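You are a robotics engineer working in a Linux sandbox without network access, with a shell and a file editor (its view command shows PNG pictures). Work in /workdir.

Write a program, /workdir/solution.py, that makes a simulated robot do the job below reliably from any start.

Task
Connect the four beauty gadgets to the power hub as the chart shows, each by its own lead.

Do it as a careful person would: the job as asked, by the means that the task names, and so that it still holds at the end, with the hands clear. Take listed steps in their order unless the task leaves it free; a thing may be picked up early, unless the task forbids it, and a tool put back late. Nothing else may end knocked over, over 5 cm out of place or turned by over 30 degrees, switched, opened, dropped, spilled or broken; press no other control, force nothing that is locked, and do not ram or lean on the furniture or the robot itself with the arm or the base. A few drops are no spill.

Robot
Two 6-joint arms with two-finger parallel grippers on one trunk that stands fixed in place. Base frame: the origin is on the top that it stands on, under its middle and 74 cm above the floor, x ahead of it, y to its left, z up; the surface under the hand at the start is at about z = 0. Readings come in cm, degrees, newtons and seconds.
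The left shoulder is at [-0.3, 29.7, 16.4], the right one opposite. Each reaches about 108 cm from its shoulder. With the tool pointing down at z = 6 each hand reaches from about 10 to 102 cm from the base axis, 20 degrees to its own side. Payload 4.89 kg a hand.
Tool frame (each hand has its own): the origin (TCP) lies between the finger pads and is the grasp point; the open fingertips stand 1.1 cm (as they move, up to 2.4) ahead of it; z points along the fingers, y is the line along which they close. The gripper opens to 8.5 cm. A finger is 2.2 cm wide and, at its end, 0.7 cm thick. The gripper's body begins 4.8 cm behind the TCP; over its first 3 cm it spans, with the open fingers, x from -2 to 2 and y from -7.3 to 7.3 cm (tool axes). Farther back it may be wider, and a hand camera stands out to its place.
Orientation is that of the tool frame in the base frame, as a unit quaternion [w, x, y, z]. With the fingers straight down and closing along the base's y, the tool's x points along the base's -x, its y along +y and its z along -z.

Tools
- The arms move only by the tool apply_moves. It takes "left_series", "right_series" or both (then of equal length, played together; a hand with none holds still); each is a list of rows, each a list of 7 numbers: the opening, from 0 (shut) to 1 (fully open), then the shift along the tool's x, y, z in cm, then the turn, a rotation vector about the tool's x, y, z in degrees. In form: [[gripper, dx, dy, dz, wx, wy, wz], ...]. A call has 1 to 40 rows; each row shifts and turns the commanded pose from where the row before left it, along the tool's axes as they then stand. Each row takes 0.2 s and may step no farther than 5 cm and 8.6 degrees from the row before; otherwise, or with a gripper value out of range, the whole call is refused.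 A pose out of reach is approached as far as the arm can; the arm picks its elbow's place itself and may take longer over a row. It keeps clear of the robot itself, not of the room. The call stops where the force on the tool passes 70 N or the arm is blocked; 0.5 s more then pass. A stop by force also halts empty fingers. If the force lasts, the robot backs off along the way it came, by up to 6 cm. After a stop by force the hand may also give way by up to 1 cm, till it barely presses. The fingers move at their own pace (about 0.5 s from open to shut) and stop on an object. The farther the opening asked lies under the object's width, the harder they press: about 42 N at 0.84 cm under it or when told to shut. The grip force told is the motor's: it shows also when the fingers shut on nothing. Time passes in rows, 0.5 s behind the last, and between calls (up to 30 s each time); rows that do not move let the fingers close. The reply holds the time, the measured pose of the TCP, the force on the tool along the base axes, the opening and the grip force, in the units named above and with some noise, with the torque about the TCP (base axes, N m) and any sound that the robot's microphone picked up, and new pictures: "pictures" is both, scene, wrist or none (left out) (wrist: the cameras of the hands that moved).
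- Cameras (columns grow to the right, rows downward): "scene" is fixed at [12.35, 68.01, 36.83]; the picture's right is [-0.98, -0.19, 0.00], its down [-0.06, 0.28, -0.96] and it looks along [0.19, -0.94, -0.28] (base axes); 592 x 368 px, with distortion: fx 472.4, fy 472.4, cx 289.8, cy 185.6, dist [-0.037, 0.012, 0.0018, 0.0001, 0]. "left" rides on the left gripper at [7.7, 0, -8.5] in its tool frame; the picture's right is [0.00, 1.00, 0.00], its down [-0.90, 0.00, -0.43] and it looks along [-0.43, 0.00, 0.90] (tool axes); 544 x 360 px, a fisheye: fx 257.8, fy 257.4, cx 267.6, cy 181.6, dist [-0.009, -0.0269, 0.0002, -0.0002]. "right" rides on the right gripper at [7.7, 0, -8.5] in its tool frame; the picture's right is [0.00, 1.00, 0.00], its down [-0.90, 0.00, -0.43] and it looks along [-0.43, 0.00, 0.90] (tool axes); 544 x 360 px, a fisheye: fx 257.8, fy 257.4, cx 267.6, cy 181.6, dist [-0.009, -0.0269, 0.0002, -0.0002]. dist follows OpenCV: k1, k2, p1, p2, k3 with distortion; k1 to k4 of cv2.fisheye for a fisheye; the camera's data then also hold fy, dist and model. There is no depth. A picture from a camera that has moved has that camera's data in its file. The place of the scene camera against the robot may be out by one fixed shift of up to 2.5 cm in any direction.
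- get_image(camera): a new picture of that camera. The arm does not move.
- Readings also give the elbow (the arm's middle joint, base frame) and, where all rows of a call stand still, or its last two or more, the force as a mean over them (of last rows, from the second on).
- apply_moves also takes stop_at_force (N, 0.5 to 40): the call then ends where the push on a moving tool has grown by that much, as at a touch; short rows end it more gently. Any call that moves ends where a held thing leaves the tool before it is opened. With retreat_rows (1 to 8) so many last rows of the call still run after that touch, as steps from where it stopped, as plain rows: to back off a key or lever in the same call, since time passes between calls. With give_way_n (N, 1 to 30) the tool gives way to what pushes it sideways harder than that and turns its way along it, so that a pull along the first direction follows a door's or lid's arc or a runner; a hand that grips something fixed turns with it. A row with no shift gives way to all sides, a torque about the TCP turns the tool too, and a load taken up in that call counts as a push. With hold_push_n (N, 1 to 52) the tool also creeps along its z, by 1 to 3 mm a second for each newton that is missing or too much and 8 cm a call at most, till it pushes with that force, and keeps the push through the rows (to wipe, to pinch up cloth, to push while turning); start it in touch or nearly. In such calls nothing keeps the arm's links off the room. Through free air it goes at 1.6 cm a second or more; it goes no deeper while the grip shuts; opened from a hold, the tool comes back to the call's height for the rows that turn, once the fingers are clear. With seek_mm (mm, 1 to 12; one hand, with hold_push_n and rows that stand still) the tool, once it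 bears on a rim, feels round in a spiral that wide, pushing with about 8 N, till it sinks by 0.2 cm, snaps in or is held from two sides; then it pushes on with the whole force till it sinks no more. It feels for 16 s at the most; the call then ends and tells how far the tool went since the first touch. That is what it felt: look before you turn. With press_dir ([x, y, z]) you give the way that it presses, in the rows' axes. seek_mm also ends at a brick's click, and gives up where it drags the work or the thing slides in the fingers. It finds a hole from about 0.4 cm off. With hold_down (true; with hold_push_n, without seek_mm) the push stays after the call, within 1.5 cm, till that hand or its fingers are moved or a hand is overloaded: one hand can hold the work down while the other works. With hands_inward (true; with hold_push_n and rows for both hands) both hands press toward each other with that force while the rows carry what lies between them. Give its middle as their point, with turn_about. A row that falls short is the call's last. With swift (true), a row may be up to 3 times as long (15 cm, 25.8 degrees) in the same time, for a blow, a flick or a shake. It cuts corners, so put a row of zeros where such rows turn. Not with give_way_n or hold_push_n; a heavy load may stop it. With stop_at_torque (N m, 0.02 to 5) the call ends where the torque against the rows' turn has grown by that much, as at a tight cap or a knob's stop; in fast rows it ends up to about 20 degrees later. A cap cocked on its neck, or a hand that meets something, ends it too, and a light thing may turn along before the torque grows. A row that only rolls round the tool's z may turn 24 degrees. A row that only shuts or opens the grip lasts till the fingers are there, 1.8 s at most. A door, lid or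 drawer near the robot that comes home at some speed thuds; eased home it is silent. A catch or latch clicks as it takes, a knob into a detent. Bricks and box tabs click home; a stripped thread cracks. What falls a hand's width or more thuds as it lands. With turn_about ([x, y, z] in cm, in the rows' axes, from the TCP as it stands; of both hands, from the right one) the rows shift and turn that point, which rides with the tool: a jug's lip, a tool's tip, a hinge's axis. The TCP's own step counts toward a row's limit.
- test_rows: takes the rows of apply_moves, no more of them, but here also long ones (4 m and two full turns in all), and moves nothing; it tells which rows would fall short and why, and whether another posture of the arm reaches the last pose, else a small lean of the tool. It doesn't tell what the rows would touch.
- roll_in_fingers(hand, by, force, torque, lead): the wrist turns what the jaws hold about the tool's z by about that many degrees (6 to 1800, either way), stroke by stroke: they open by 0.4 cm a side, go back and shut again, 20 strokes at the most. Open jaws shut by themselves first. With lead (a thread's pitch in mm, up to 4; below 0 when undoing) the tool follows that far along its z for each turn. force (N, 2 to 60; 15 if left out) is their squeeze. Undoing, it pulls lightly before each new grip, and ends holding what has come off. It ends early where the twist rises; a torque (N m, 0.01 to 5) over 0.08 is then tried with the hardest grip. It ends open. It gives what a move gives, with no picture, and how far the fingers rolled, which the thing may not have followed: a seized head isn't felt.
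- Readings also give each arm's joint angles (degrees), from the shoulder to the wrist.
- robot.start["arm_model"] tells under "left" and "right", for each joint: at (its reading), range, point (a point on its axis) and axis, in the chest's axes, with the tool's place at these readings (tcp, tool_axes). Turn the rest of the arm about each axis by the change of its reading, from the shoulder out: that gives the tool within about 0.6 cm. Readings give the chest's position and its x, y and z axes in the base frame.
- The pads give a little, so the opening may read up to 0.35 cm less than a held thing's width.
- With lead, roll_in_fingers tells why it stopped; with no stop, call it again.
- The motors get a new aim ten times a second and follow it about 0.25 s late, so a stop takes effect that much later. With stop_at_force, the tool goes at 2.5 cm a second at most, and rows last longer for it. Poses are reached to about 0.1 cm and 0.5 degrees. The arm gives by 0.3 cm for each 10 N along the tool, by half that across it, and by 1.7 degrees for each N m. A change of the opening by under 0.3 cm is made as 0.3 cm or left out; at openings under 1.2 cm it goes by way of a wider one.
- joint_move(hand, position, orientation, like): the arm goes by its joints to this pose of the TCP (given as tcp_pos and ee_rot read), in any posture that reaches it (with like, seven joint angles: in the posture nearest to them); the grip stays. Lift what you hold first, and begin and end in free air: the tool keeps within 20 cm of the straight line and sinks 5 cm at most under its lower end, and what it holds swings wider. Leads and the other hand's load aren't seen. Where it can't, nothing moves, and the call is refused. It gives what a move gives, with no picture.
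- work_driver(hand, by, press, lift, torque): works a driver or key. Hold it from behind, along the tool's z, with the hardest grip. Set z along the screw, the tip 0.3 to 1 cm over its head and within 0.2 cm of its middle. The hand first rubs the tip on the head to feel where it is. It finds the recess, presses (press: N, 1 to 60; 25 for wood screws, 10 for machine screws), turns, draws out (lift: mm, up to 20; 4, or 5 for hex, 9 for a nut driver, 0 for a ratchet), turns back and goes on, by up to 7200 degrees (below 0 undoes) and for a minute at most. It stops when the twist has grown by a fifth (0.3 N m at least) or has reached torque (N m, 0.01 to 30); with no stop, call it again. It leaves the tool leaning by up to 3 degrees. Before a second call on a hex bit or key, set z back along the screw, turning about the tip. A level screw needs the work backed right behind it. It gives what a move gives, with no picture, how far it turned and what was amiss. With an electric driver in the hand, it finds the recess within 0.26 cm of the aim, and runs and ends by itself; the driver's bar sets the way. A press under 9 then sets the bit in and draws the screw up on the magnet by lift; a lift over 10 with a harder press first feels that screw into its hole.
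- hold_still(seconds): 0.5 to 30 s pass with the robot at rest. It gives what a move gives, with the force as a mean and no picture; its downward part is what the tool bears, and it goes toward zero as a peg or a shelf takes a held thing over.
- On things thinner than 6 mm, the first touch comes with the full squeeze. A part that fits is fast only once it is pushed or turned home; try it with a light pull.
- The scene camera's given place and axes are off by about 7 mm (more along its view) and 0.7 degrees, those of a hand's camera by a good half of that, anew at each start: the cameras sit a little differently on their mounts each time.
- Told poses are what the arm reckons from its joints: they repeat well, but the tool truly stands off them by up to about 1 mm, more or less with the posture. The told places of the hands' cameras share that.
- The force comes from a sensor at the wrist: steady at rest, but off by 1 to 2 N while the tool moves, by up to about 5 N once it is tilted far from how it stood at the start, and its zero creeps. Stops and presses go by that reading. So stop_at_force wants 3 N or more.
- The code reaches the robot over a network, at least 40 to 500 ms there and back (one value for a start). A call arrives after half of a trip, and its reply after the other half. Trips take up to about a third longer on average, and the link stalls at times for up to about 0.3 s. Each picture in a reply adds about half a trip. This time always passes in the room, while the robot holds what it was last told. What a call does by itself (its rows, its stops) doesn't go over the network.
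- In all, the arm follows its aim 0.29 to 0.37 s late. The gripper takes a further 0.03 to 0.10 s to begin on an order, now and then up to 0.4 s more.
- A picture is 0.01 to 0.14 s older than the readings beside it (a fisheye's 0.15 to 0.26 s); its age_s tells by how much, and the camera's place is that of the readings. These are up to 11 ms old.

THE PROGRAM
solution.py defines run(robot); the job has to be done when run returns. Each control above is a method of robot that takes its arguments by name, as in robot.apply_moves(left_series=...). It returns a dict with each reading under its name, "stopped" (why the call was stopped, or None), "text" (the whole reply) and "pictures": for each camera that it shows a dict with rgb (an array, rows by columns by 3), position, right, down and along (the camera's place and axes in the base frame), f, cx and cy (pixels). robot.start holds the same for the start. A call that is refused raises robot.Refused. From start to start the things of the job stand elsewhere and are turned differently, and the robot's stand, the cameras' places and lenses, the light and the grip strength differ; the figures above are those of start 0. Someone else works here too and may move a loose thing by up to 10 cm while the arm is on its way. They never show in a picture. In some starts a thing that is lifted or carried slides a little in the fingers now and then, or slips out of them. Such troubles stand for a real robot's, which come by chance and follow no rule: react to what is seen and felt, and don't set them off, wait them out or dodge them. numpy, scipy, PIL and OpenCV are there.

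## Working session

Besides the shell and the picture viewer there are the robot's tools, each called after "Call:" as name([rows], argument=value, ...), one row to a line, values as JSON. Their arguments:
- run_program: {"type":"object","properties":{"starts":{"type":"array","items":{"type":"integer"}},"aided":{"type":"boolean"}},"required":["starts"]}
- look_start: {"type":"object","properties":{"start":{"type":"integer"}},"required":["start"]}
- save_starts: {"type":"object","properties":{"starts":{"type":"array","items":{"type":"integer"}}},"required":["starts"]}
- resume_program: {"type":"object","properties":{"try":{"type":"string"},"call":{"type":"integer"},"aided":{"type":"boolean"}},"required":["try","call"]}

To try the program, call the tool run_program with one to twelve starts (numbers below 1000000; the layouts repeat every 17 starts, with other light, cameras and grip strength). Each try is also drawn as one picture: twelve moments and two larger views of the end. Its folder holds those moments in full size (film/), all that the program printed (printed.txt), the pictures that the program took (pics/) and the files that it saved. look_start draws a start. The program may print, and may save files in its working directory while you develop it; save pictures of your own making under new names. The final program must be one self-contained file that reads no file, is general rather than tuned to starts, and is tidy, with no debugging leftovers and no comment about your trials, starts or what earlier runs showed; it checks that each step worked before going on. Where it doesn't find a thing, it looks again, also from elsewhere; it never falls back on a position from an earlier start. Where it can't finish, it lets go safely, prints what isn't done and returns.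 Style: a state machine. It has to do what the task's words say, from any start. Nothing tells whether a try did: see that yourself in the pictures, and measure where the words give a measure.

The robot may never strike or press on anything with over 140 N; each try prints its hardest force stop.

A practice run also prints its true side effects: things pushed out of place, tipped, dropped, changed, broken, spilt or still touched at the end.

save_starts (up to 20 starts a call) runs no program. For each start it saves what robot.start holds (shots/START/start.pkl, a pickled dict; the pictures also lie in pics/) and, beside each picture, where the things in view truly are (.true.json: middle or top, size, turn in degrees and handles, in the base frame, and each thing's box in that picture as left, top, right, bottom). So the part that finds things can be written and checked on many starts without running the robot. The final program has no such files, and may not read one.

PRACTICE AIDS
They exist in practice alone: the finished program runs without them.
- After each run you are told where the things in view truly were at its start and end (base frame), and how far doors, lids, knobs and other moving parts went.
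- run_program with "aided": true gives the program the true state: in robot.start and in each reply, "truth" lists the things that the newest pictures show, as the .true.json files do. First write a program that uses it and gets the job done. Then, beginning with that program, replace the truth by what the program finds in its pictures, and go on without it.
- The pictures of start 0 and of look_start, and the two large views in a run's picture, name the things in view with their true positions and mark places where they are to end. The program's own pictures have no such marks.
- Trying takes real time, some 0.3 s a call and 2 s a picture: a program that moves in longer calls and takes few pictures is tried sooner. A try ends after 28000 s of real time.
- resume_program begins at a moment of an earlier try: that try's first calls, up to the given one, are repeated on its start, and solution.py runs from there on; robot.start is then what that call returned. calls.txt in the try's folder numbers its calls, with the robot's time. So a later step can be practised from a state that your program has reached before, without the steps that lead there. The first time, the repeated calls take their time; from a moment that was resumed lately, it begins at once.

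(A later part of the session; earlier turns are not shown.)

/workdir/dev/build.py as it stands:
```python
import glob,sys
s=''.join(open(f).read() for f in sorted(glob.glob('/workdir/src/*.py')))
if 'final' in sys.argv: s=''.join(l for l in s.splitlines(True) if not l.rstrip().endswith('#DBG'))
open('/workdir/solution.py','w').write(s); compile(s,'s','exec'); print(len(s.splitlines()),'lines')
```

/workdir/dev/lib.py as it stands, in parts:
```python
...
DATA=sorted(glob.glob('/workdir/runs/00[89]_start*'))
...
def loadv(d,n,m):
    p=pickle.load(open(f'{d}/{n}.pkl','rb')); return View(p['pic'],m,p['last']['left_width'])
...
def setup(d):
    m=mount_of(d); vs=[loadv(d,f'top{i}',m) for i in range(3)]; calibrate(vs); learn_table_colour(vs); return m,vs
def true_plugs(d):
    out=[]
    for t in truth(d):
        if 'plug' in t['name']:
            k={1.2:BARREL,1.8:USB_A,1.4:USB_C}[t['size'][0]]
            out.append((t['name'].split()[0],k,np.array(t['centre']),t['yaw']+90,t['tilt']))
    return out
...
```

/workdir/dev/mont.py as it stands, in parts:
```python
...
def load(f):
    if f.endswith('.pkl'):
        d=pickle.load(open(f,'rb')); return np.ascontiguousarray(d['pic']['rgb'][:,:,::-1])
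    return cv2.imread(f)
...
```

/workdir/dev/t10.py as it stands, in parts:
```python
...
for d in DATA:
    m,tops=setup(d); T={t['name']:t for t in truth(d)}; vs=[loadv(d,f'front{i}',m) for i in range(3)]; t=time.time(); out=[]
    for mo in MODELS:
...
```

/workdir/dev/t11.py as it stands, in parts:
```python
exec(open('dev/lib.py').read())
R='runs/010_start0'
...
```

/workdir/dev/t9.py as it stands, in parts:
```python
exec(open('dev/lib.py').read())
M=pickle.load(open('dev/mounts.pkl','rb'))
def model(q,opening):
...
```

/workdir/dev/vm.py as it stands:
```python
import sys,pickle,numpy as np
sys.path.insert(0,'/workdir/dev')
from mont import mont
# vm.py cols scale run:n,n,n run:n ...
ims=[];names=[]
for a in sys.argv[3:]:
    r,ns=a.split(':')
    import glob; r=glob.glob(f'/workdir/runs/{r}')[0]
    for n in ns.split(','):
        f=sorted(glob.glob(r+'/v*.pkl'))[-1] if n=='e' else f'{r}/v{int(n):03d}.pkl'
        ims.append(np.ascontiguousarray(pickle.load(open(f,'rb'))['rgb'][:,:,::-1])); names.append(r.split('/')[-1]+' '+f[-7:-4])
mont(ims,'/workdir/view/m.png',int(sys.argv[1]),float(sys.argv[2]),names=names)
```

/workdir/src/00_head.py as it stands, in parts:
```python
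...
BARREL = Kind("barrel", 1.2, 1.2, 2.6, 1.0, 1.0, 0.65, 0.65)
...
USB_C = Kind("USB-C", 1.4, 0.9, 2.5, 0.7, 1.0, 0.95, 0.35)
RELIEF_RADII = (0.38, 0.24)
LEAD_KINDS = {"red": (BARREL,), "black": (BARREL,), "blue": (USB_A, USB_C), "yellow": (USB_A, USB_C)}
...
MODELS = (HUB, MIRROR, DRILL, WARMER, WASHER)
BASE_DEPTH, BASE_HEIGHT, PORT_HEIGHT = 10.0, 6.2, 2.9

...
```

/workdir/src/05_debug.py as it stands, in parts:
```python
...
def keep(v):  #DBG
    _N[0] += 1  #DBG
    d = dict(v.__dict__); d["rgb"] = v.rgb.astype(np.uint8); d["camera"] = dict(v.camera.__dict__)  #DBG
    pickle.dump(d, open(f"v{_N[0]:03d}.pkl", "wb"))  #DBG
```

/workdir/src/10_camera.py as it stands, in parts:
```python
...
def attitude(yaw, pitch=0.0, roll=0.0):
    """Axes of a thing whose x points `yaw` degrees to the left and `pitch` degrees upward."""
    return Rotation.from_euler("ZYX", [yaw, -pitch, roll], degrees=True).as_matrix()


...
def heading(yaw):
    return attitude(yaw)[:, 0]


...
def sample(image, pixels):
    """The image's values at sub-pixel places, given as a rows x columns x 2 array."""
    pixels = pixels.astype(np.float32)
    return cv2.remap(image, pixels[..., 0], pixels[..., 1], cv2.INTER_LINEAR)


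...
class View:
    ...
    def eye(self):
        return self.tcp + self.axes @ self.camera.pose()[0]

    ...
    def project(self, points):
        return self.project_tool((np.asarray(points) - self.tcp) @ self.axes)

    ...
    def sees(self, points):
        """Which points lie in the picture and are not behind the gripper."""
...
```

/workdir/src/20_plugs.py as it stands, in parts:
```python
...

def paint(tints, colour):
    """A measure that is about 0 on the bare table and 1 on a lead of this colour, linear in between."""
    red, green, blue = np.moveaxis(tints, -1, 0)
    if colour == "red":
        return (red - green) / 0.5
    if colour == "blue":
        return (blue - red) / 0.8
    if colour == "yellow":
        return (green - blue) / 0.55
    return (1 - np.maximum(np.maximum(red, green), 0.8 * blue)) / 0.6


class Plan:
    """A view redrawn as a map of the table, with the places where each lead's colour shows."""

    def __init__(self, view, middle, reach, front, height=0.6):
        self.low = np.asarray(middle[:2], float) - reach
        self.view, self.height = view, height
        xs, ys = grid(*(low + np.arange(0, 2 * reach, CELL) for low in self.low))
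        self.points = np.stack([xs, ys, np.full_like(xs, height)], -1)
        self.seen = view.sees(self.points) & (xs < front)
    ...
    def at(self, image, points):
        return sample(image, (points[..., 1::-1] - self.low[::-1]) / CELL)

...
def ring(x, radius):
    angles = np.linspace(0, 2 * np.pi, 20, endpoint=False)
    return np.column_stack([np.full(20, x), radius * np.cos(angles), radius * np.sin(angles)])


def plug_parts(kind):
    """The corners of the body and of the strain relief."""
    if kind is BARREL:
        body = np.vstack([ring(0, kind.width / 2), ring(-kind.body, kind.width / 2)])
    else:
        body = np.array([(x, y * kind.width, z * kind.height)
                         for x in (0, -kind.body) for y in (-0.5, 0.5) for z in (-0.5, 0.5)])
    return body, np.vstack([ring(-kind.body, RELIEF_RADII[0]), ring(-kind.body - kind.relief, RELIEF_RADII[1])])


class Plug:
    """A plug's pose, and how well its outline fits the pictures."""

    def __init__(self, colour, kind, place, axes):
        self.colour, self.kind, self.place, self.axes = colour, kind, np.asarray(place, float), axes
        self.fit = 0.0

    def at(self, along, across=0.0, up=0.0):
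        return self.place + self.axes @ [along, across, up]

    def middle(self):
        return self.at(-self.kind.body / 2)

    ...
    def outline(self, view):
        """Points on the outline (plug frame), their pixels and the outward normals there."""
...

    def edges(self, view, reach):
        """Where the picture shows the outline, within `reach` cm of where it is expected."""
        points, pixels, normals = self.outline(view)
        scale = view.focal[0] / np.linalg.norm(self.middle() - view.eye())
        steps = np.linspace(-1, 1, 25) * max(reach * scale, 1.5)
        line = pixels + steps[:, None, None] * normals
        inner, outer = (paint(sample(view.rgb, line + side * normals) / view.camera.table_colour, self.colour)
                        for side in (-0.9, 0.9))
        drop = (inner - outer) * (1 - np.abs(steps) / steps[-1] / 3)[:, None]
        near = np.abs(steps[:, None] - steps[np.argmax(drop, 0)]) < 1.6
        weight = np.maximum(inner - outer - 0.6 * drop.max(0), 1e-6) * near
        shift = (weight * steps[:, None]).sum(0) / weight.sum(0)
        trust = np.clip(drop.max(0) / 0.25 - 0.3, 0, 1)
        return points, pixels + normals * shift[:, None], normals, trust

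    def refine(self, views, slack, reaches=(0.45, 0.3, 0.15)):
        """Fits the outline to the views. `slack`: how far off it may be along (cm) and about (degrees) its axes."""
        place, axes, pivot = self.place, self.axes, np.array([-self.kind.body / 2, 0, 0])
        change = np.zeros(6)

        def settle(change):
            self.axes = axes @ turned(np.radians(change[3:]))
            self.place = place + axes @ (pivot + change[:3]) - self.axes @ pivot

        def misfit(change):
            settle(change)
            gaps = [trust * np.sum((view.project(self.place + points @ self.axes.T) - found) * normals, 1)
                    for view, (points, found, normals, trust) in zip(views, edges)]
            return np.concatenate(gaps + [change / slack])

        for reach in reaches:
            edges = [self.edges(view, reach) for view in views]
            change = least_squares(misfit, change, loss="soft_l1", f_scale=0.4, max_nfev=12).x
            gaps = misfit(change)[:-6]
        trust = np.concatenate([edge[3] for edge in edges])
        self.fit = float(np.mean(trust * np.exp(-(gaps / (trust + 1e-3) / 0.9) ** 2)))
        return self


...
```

View /workdir/view/o.png

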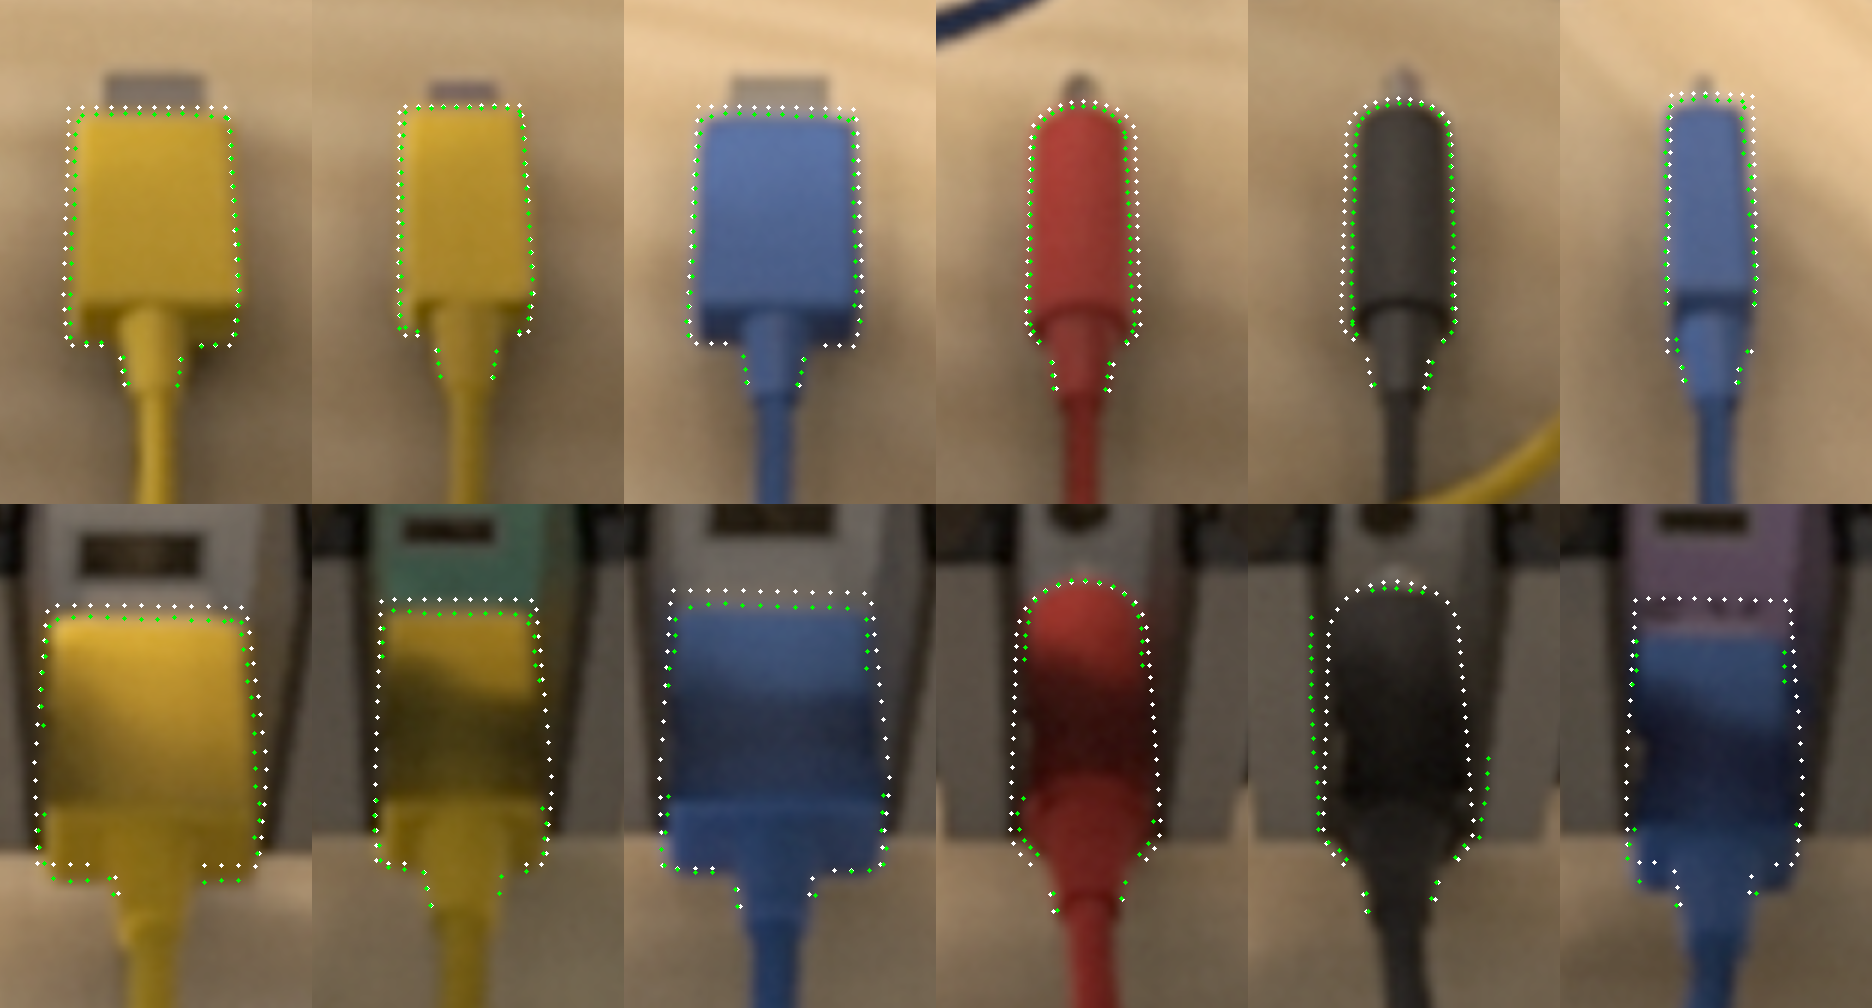

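View /workdir/view/m.png

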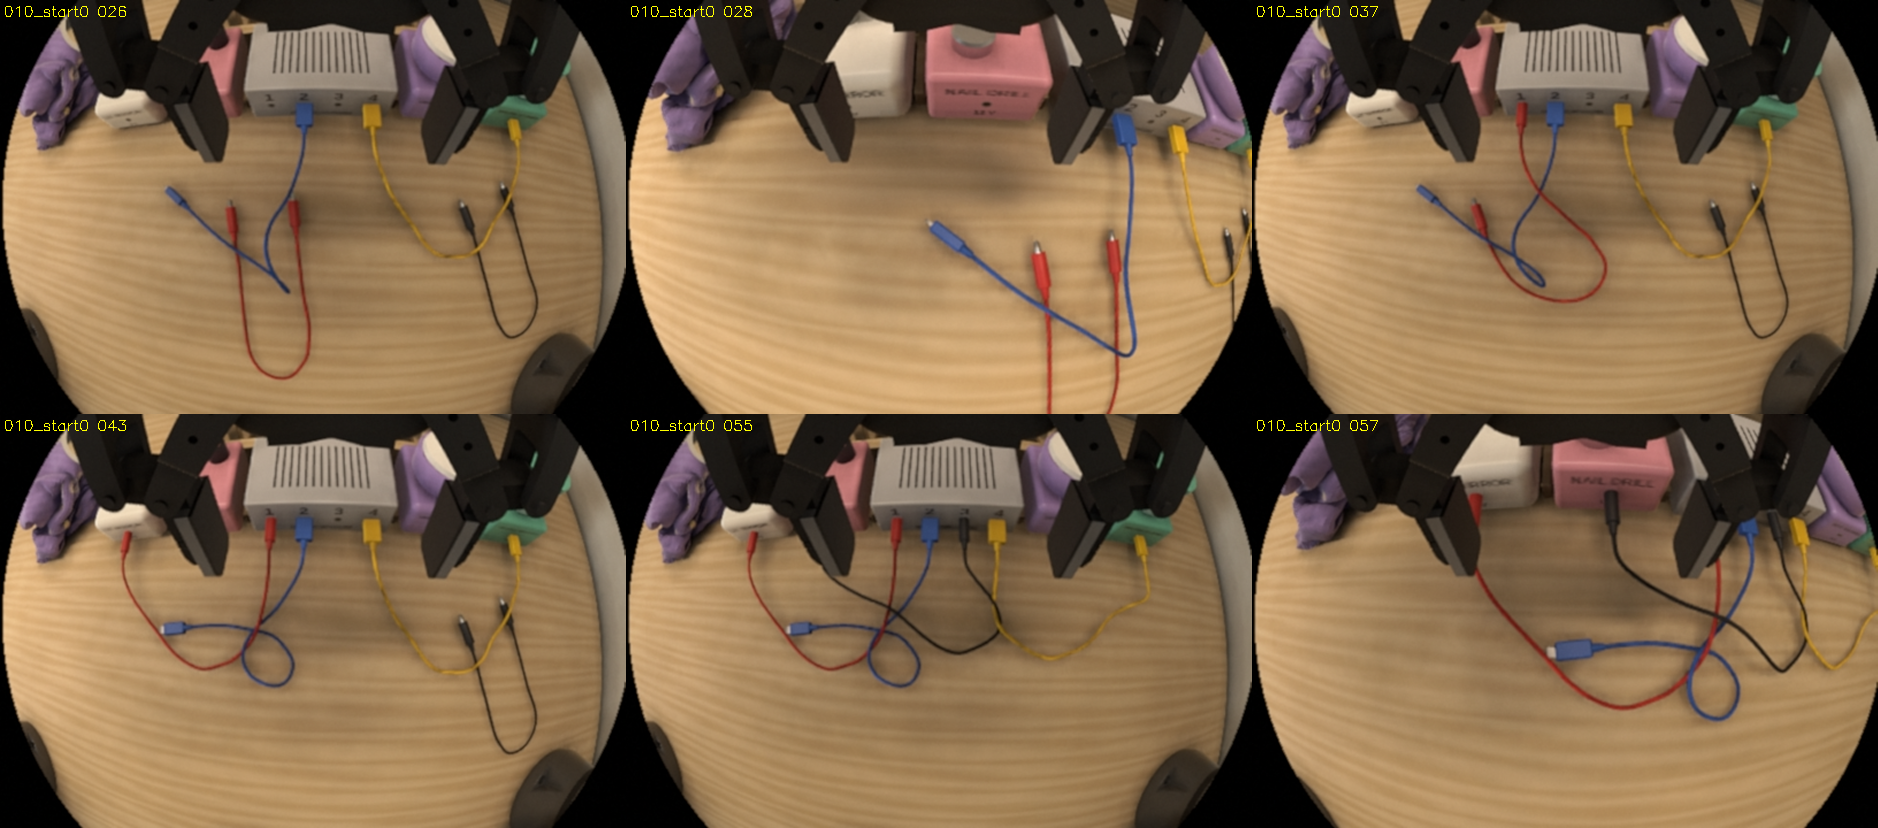

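```bash
cd /workdir
python3 - <<'E'
s=open('src/20_plugs.py').read()
a=s.index('def paint'); b=s.index('class Plan')
s=s[:a]+'''def paint(tints, colour):
    """A measure that rises by about 1 from the bare table, lit or shaded, to a lead of this colour."""
    red, green, blue = np.moveaxis(np.log(tints + 0.03), -1, 0)
    if colour == "red":
        return np.clip((red - green) / 0.8, 0, 1)
    if colour == "blue":
        return np.clip((blue - red) / 1.0, 0, 1)
    if colour == "yellow":
        return np.clip((green - blue) / 0.7, 0, 1)
    return -np.maximum(np.maximum(red, green), blue - 0.2) / 0.7


'''+s[b:]
a=s.index('    def edges(self'); b=s.index('    def refine(self')
s=s[:a]+'''    def edges(self, view, reach):
        """Where the picture shows the outline, within `reach` cm of where it is expected, and how surely."""
        points, pixels, normals = self.outline(view)
        reach = max(reach * view.focal[0] / np.linalg.norm(self.middle() - view.eye()), 1.5)
        steps = np.arange(-reach - 1, reach + 1, 0.25)[:, None]
        line = pixels + steps[..., None] * normals
        inner, outer = (sample(view.rgb, line + side * normals) / view.camera.table_colour for side in (-1, 1))
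        drop = (paint(inner, self.colour) - paint(outer, self.colour)) * (1 - 0.35 * (steps / reach) ** 2)
        contrast = np.linalg.norm(inner - outer, axis=-1) * (np.abs(steps - steps[np.argmax(drop, 0), 0]) < 1.6)
        weight = np.maximum(contrast - 0.75 * contrast.max(0), 1e-9)
        found = pixels + normals * ((weight * steps).sum(0) / weight.sum(0))[:, None]
        trust = np.clip(drop.max(0) / 0.2 - 0.5, 0, 1)
        if self.in_hand:
            trust *= np.abs(points[:, 1]) < self.kind.width / 2 - 0.2
        return points, found, normals, trust

'''+s[b:]
s=s.replace("        self.fit = 0.0\n","        self.fit, self.in_hand = 0.0, False\n")
s=s.replace('''    if kind is BARREL:
        body = np.vstack([ring(0, kind.width / 2), ring(-kind.body, kind.width / 2)])
    else:
        body = np.array([(x, y * kind.width, z * kind.height)
                         for x in (0, -kind.body) for y in (-0.5, 0.5) for z in (-0.5, 0.5)])
''','''    front, back, width, height = -BEVEL, BEVEL - kind.body, kind.width - BEVEL, kind.height - BEVEL
    if kind is BARREL:
        body = np.vstack([ring(front, width / 2), ring(back, width / 2)])
    else:
        body = np.array([(x, y * width, z * height) for x in (front, back) for y in (-0.5, 0.5) for z in (-0.5, 0.5)])
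''')
open('src/20_plugs.py','w').write(s)
s=open('src/00_head.py').read().replace('RELIEF_RADII','BEVEL = 0.0\nRELIEF_RADII').replace('10.0, 6.2, 2.9','10.0, 6.2, 2.96')
open('src/00_head.py','w').write(s)
E
cat > dev/t12.py <<'E'
exec(open('dev/lib.py').read())
import collections
M=pickle.load(open('dev/mounts.pkl','rb')); S=collections.defaultdict(list)
for d in DATA:
    m,tops=setup(d); m.error=M[d]; T=true_plugs(d)
    for tag,v in [('top',v) for v in tops]+[('obl',loadv(d,f'near{i}',m)) for i in range(3)]+[('obl',loadv(d,f'front{i}',m)) for i in range(3)]:
        for c,k,cen,yaw,tilt in T:
            if abs(cen[2]-k.height/2)>0.06 or abs(tilt-90)>1: continue
            p=Plug(c,k,np.append(cen[:2],k.height/2)+heading(yaw)*(k.body+k.relief-k.tip)/2,attitude(yaw)); dv=(p.middle()-v.eye())@p.axes
            if not v.sees(np.array([p.at(1),p.at(-3)])).all() or abs(dv[1])>0.4*-dv[2] or abs(dv[0])>0.8*-dv[2]: continue
            pts,px,n=p.outline(v); _,f,_,tr=p.edges(v,0.25); r=np.sum((f-px)*n,1)*np.linalg.norm(dv)/257
            ax=v.project(p.at(0))-v.project(p.at(-1)); ax/=np.linalg.norm(ax); al=n@ax
            for g,sel in [('front',al>0.8),('back',(al<-0.6)&(pts[:,0]>-k.body-0.01)),('side',(abs(al)<0.3)&(pts[:,0]>-k.body+0.2)),('relief',pts[:,0]<-k.body-0.1)]:
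                if (sel&(tr>0.5)).sum()>1: S[c,k.name,tag,g].append(np.median(r[sel&(tr>0.5)]))
for c,k in [('red','barrel'),('black','barrel'),('blue','USB-A'),('yellow','USB-A'),('blue','USB-C'),('yellow','USB-C')]:
    print(c,k,' '.join(f"{t}:"+','.join(f"{g} {np.median(S[c,k,t,g]):.2f}({len(S[c,k,t,g])})" for g in ('front','back','side','relief') if S[c,k,t,g]) for t in ('top','obl')))
E
python3 dev/t12.py
```

```text
red barrel top:front -0.05(31),side -0.04(31),relief 0.02(31) obl:front 0.00(28),back -0.02(26),side -0.05(28),relief 0.00(28)
black barrel top:front -0.05(34),side -0.05(34),relief -0.00(34) obl:front -0.01(22),back -0.03(10),side -0.06(22),relief -0.01(22)
blue USB-A top:front -0.03(15),back 0.05(15),side -0.07(15),relief 0.02(15) obl:front -0.02(29),back -0.02(29),side -0.03(29),relief 0.00(29)
yellow USB-A top:front -0.04(14),back 0.03(14),side -0.05(14),relief -0.03(14) obl:front -0.02(13),back -0.02(13),side -0.07(13),relief -0.00(13)
blue USB-C top:front 0.00(19),back 0.07(18),side -0.06(19),relief 0.03(19) obl:front 0.02(22),back -0.01(22),side -0.06(22),relief -0.00(22)
yellow USB-C top:front -0.00(14),back 0.00(14),side -0.08(14),relief -0.01(14) obl:front 0.02(19),back -0.05(19),side -0.01(19),relief 0.01(19)
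```

```bash
cd /workdir && python3 - <<'E'
s=open('src/20_plugs.py').read()
s=s.replace("front, back, width, height = -BEVEL, BEVEL - kind.body, kind.width - BEVEL, kind.height - BEVEL","front, back, width, height = 0.0, -kind.body, kind.width - 0.1, kind.height - 0.07")
s=s.replace('"""The corners of the body and of the strain relief."""','"""The corners of the body, less its rounded edges, and of the strain relief."""')
open('src/20_plugs.py','w').write(s)
s=open('src/00_head.py').read().replace('BEVEL = 0.0\n','')
open('src/00_head.py','w').write(s)
import pickle,cv2,numpy as np
ims=[]
for k in (2,4,12):
    s=pickle.load(open(f'shots/{k}/start.pkl','rb'))
    im=s['pictures']['scene']['rgb'][:,:,::-1]
    ims.append(cv2.resize(np.ascontiguousarray(im[0:340,0:260]),None,fx=2.4,fy=2.4,interpolation=cv2.INTER_CUBIC))
cv2.imwrite('view/m.png',np.hstack(ims))
E
ls shots/12/pics; python3 -c "
import json,glob
for f in glob.glob('/workdir/shots/12/pics/*scene*true.json'):
    for t in json.load(open(f)) if isinstance(json.load(open(f)),list) else json.load(open(f))['things']:
        if 'plug' not in t['name'] and 'lead' not in t['name']: print(str(t)[:330])"
```

```text
000_left.json
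000_left.png
000_left.true.json
000_right.json
000_right.png
000_right.true.json
000_scene.json
000_scene.png
000_scene.true.json
{'name': 'nail drill', 'centre': [47.5, 5.2, 9.4], 'size': [8.8, 10.0, 18.8], 'yaw': -90.0, 'tilt': 0, 'foot_top_z': [0.0, 18.8], 'box': [188, 182, 230, 230]}
{'name': 'power hub', 'centre': [47.5, -8.5, 3.1], 'size': [15.6, 10.0, 6.2], 'yaw': -90.0, 'tilt': 0, 'foot_top_z': [0.0, 6.2], 'box': [212, 153, 268, 209]}
{'name': 'lit mirror', 'centre': [59.8, 11.6, 10.5], 'size': [9.8, 10.0, 20.9], 'yaw': -91.0, 'tilt': 0, 'foot_top_z': [0.0, 20.9], 'box': [143, 181, 190, 216]}
{'name': 'wax warmer', 'centre': [59.8, -13.6, 6.3], 'size': [9.2, 10.0, 12.5], 'yaw': -93.0, 'tilt': 0, 'foot_top_z': [0.0, 12.5], 'box': [215, 133, 246, 167]}
```

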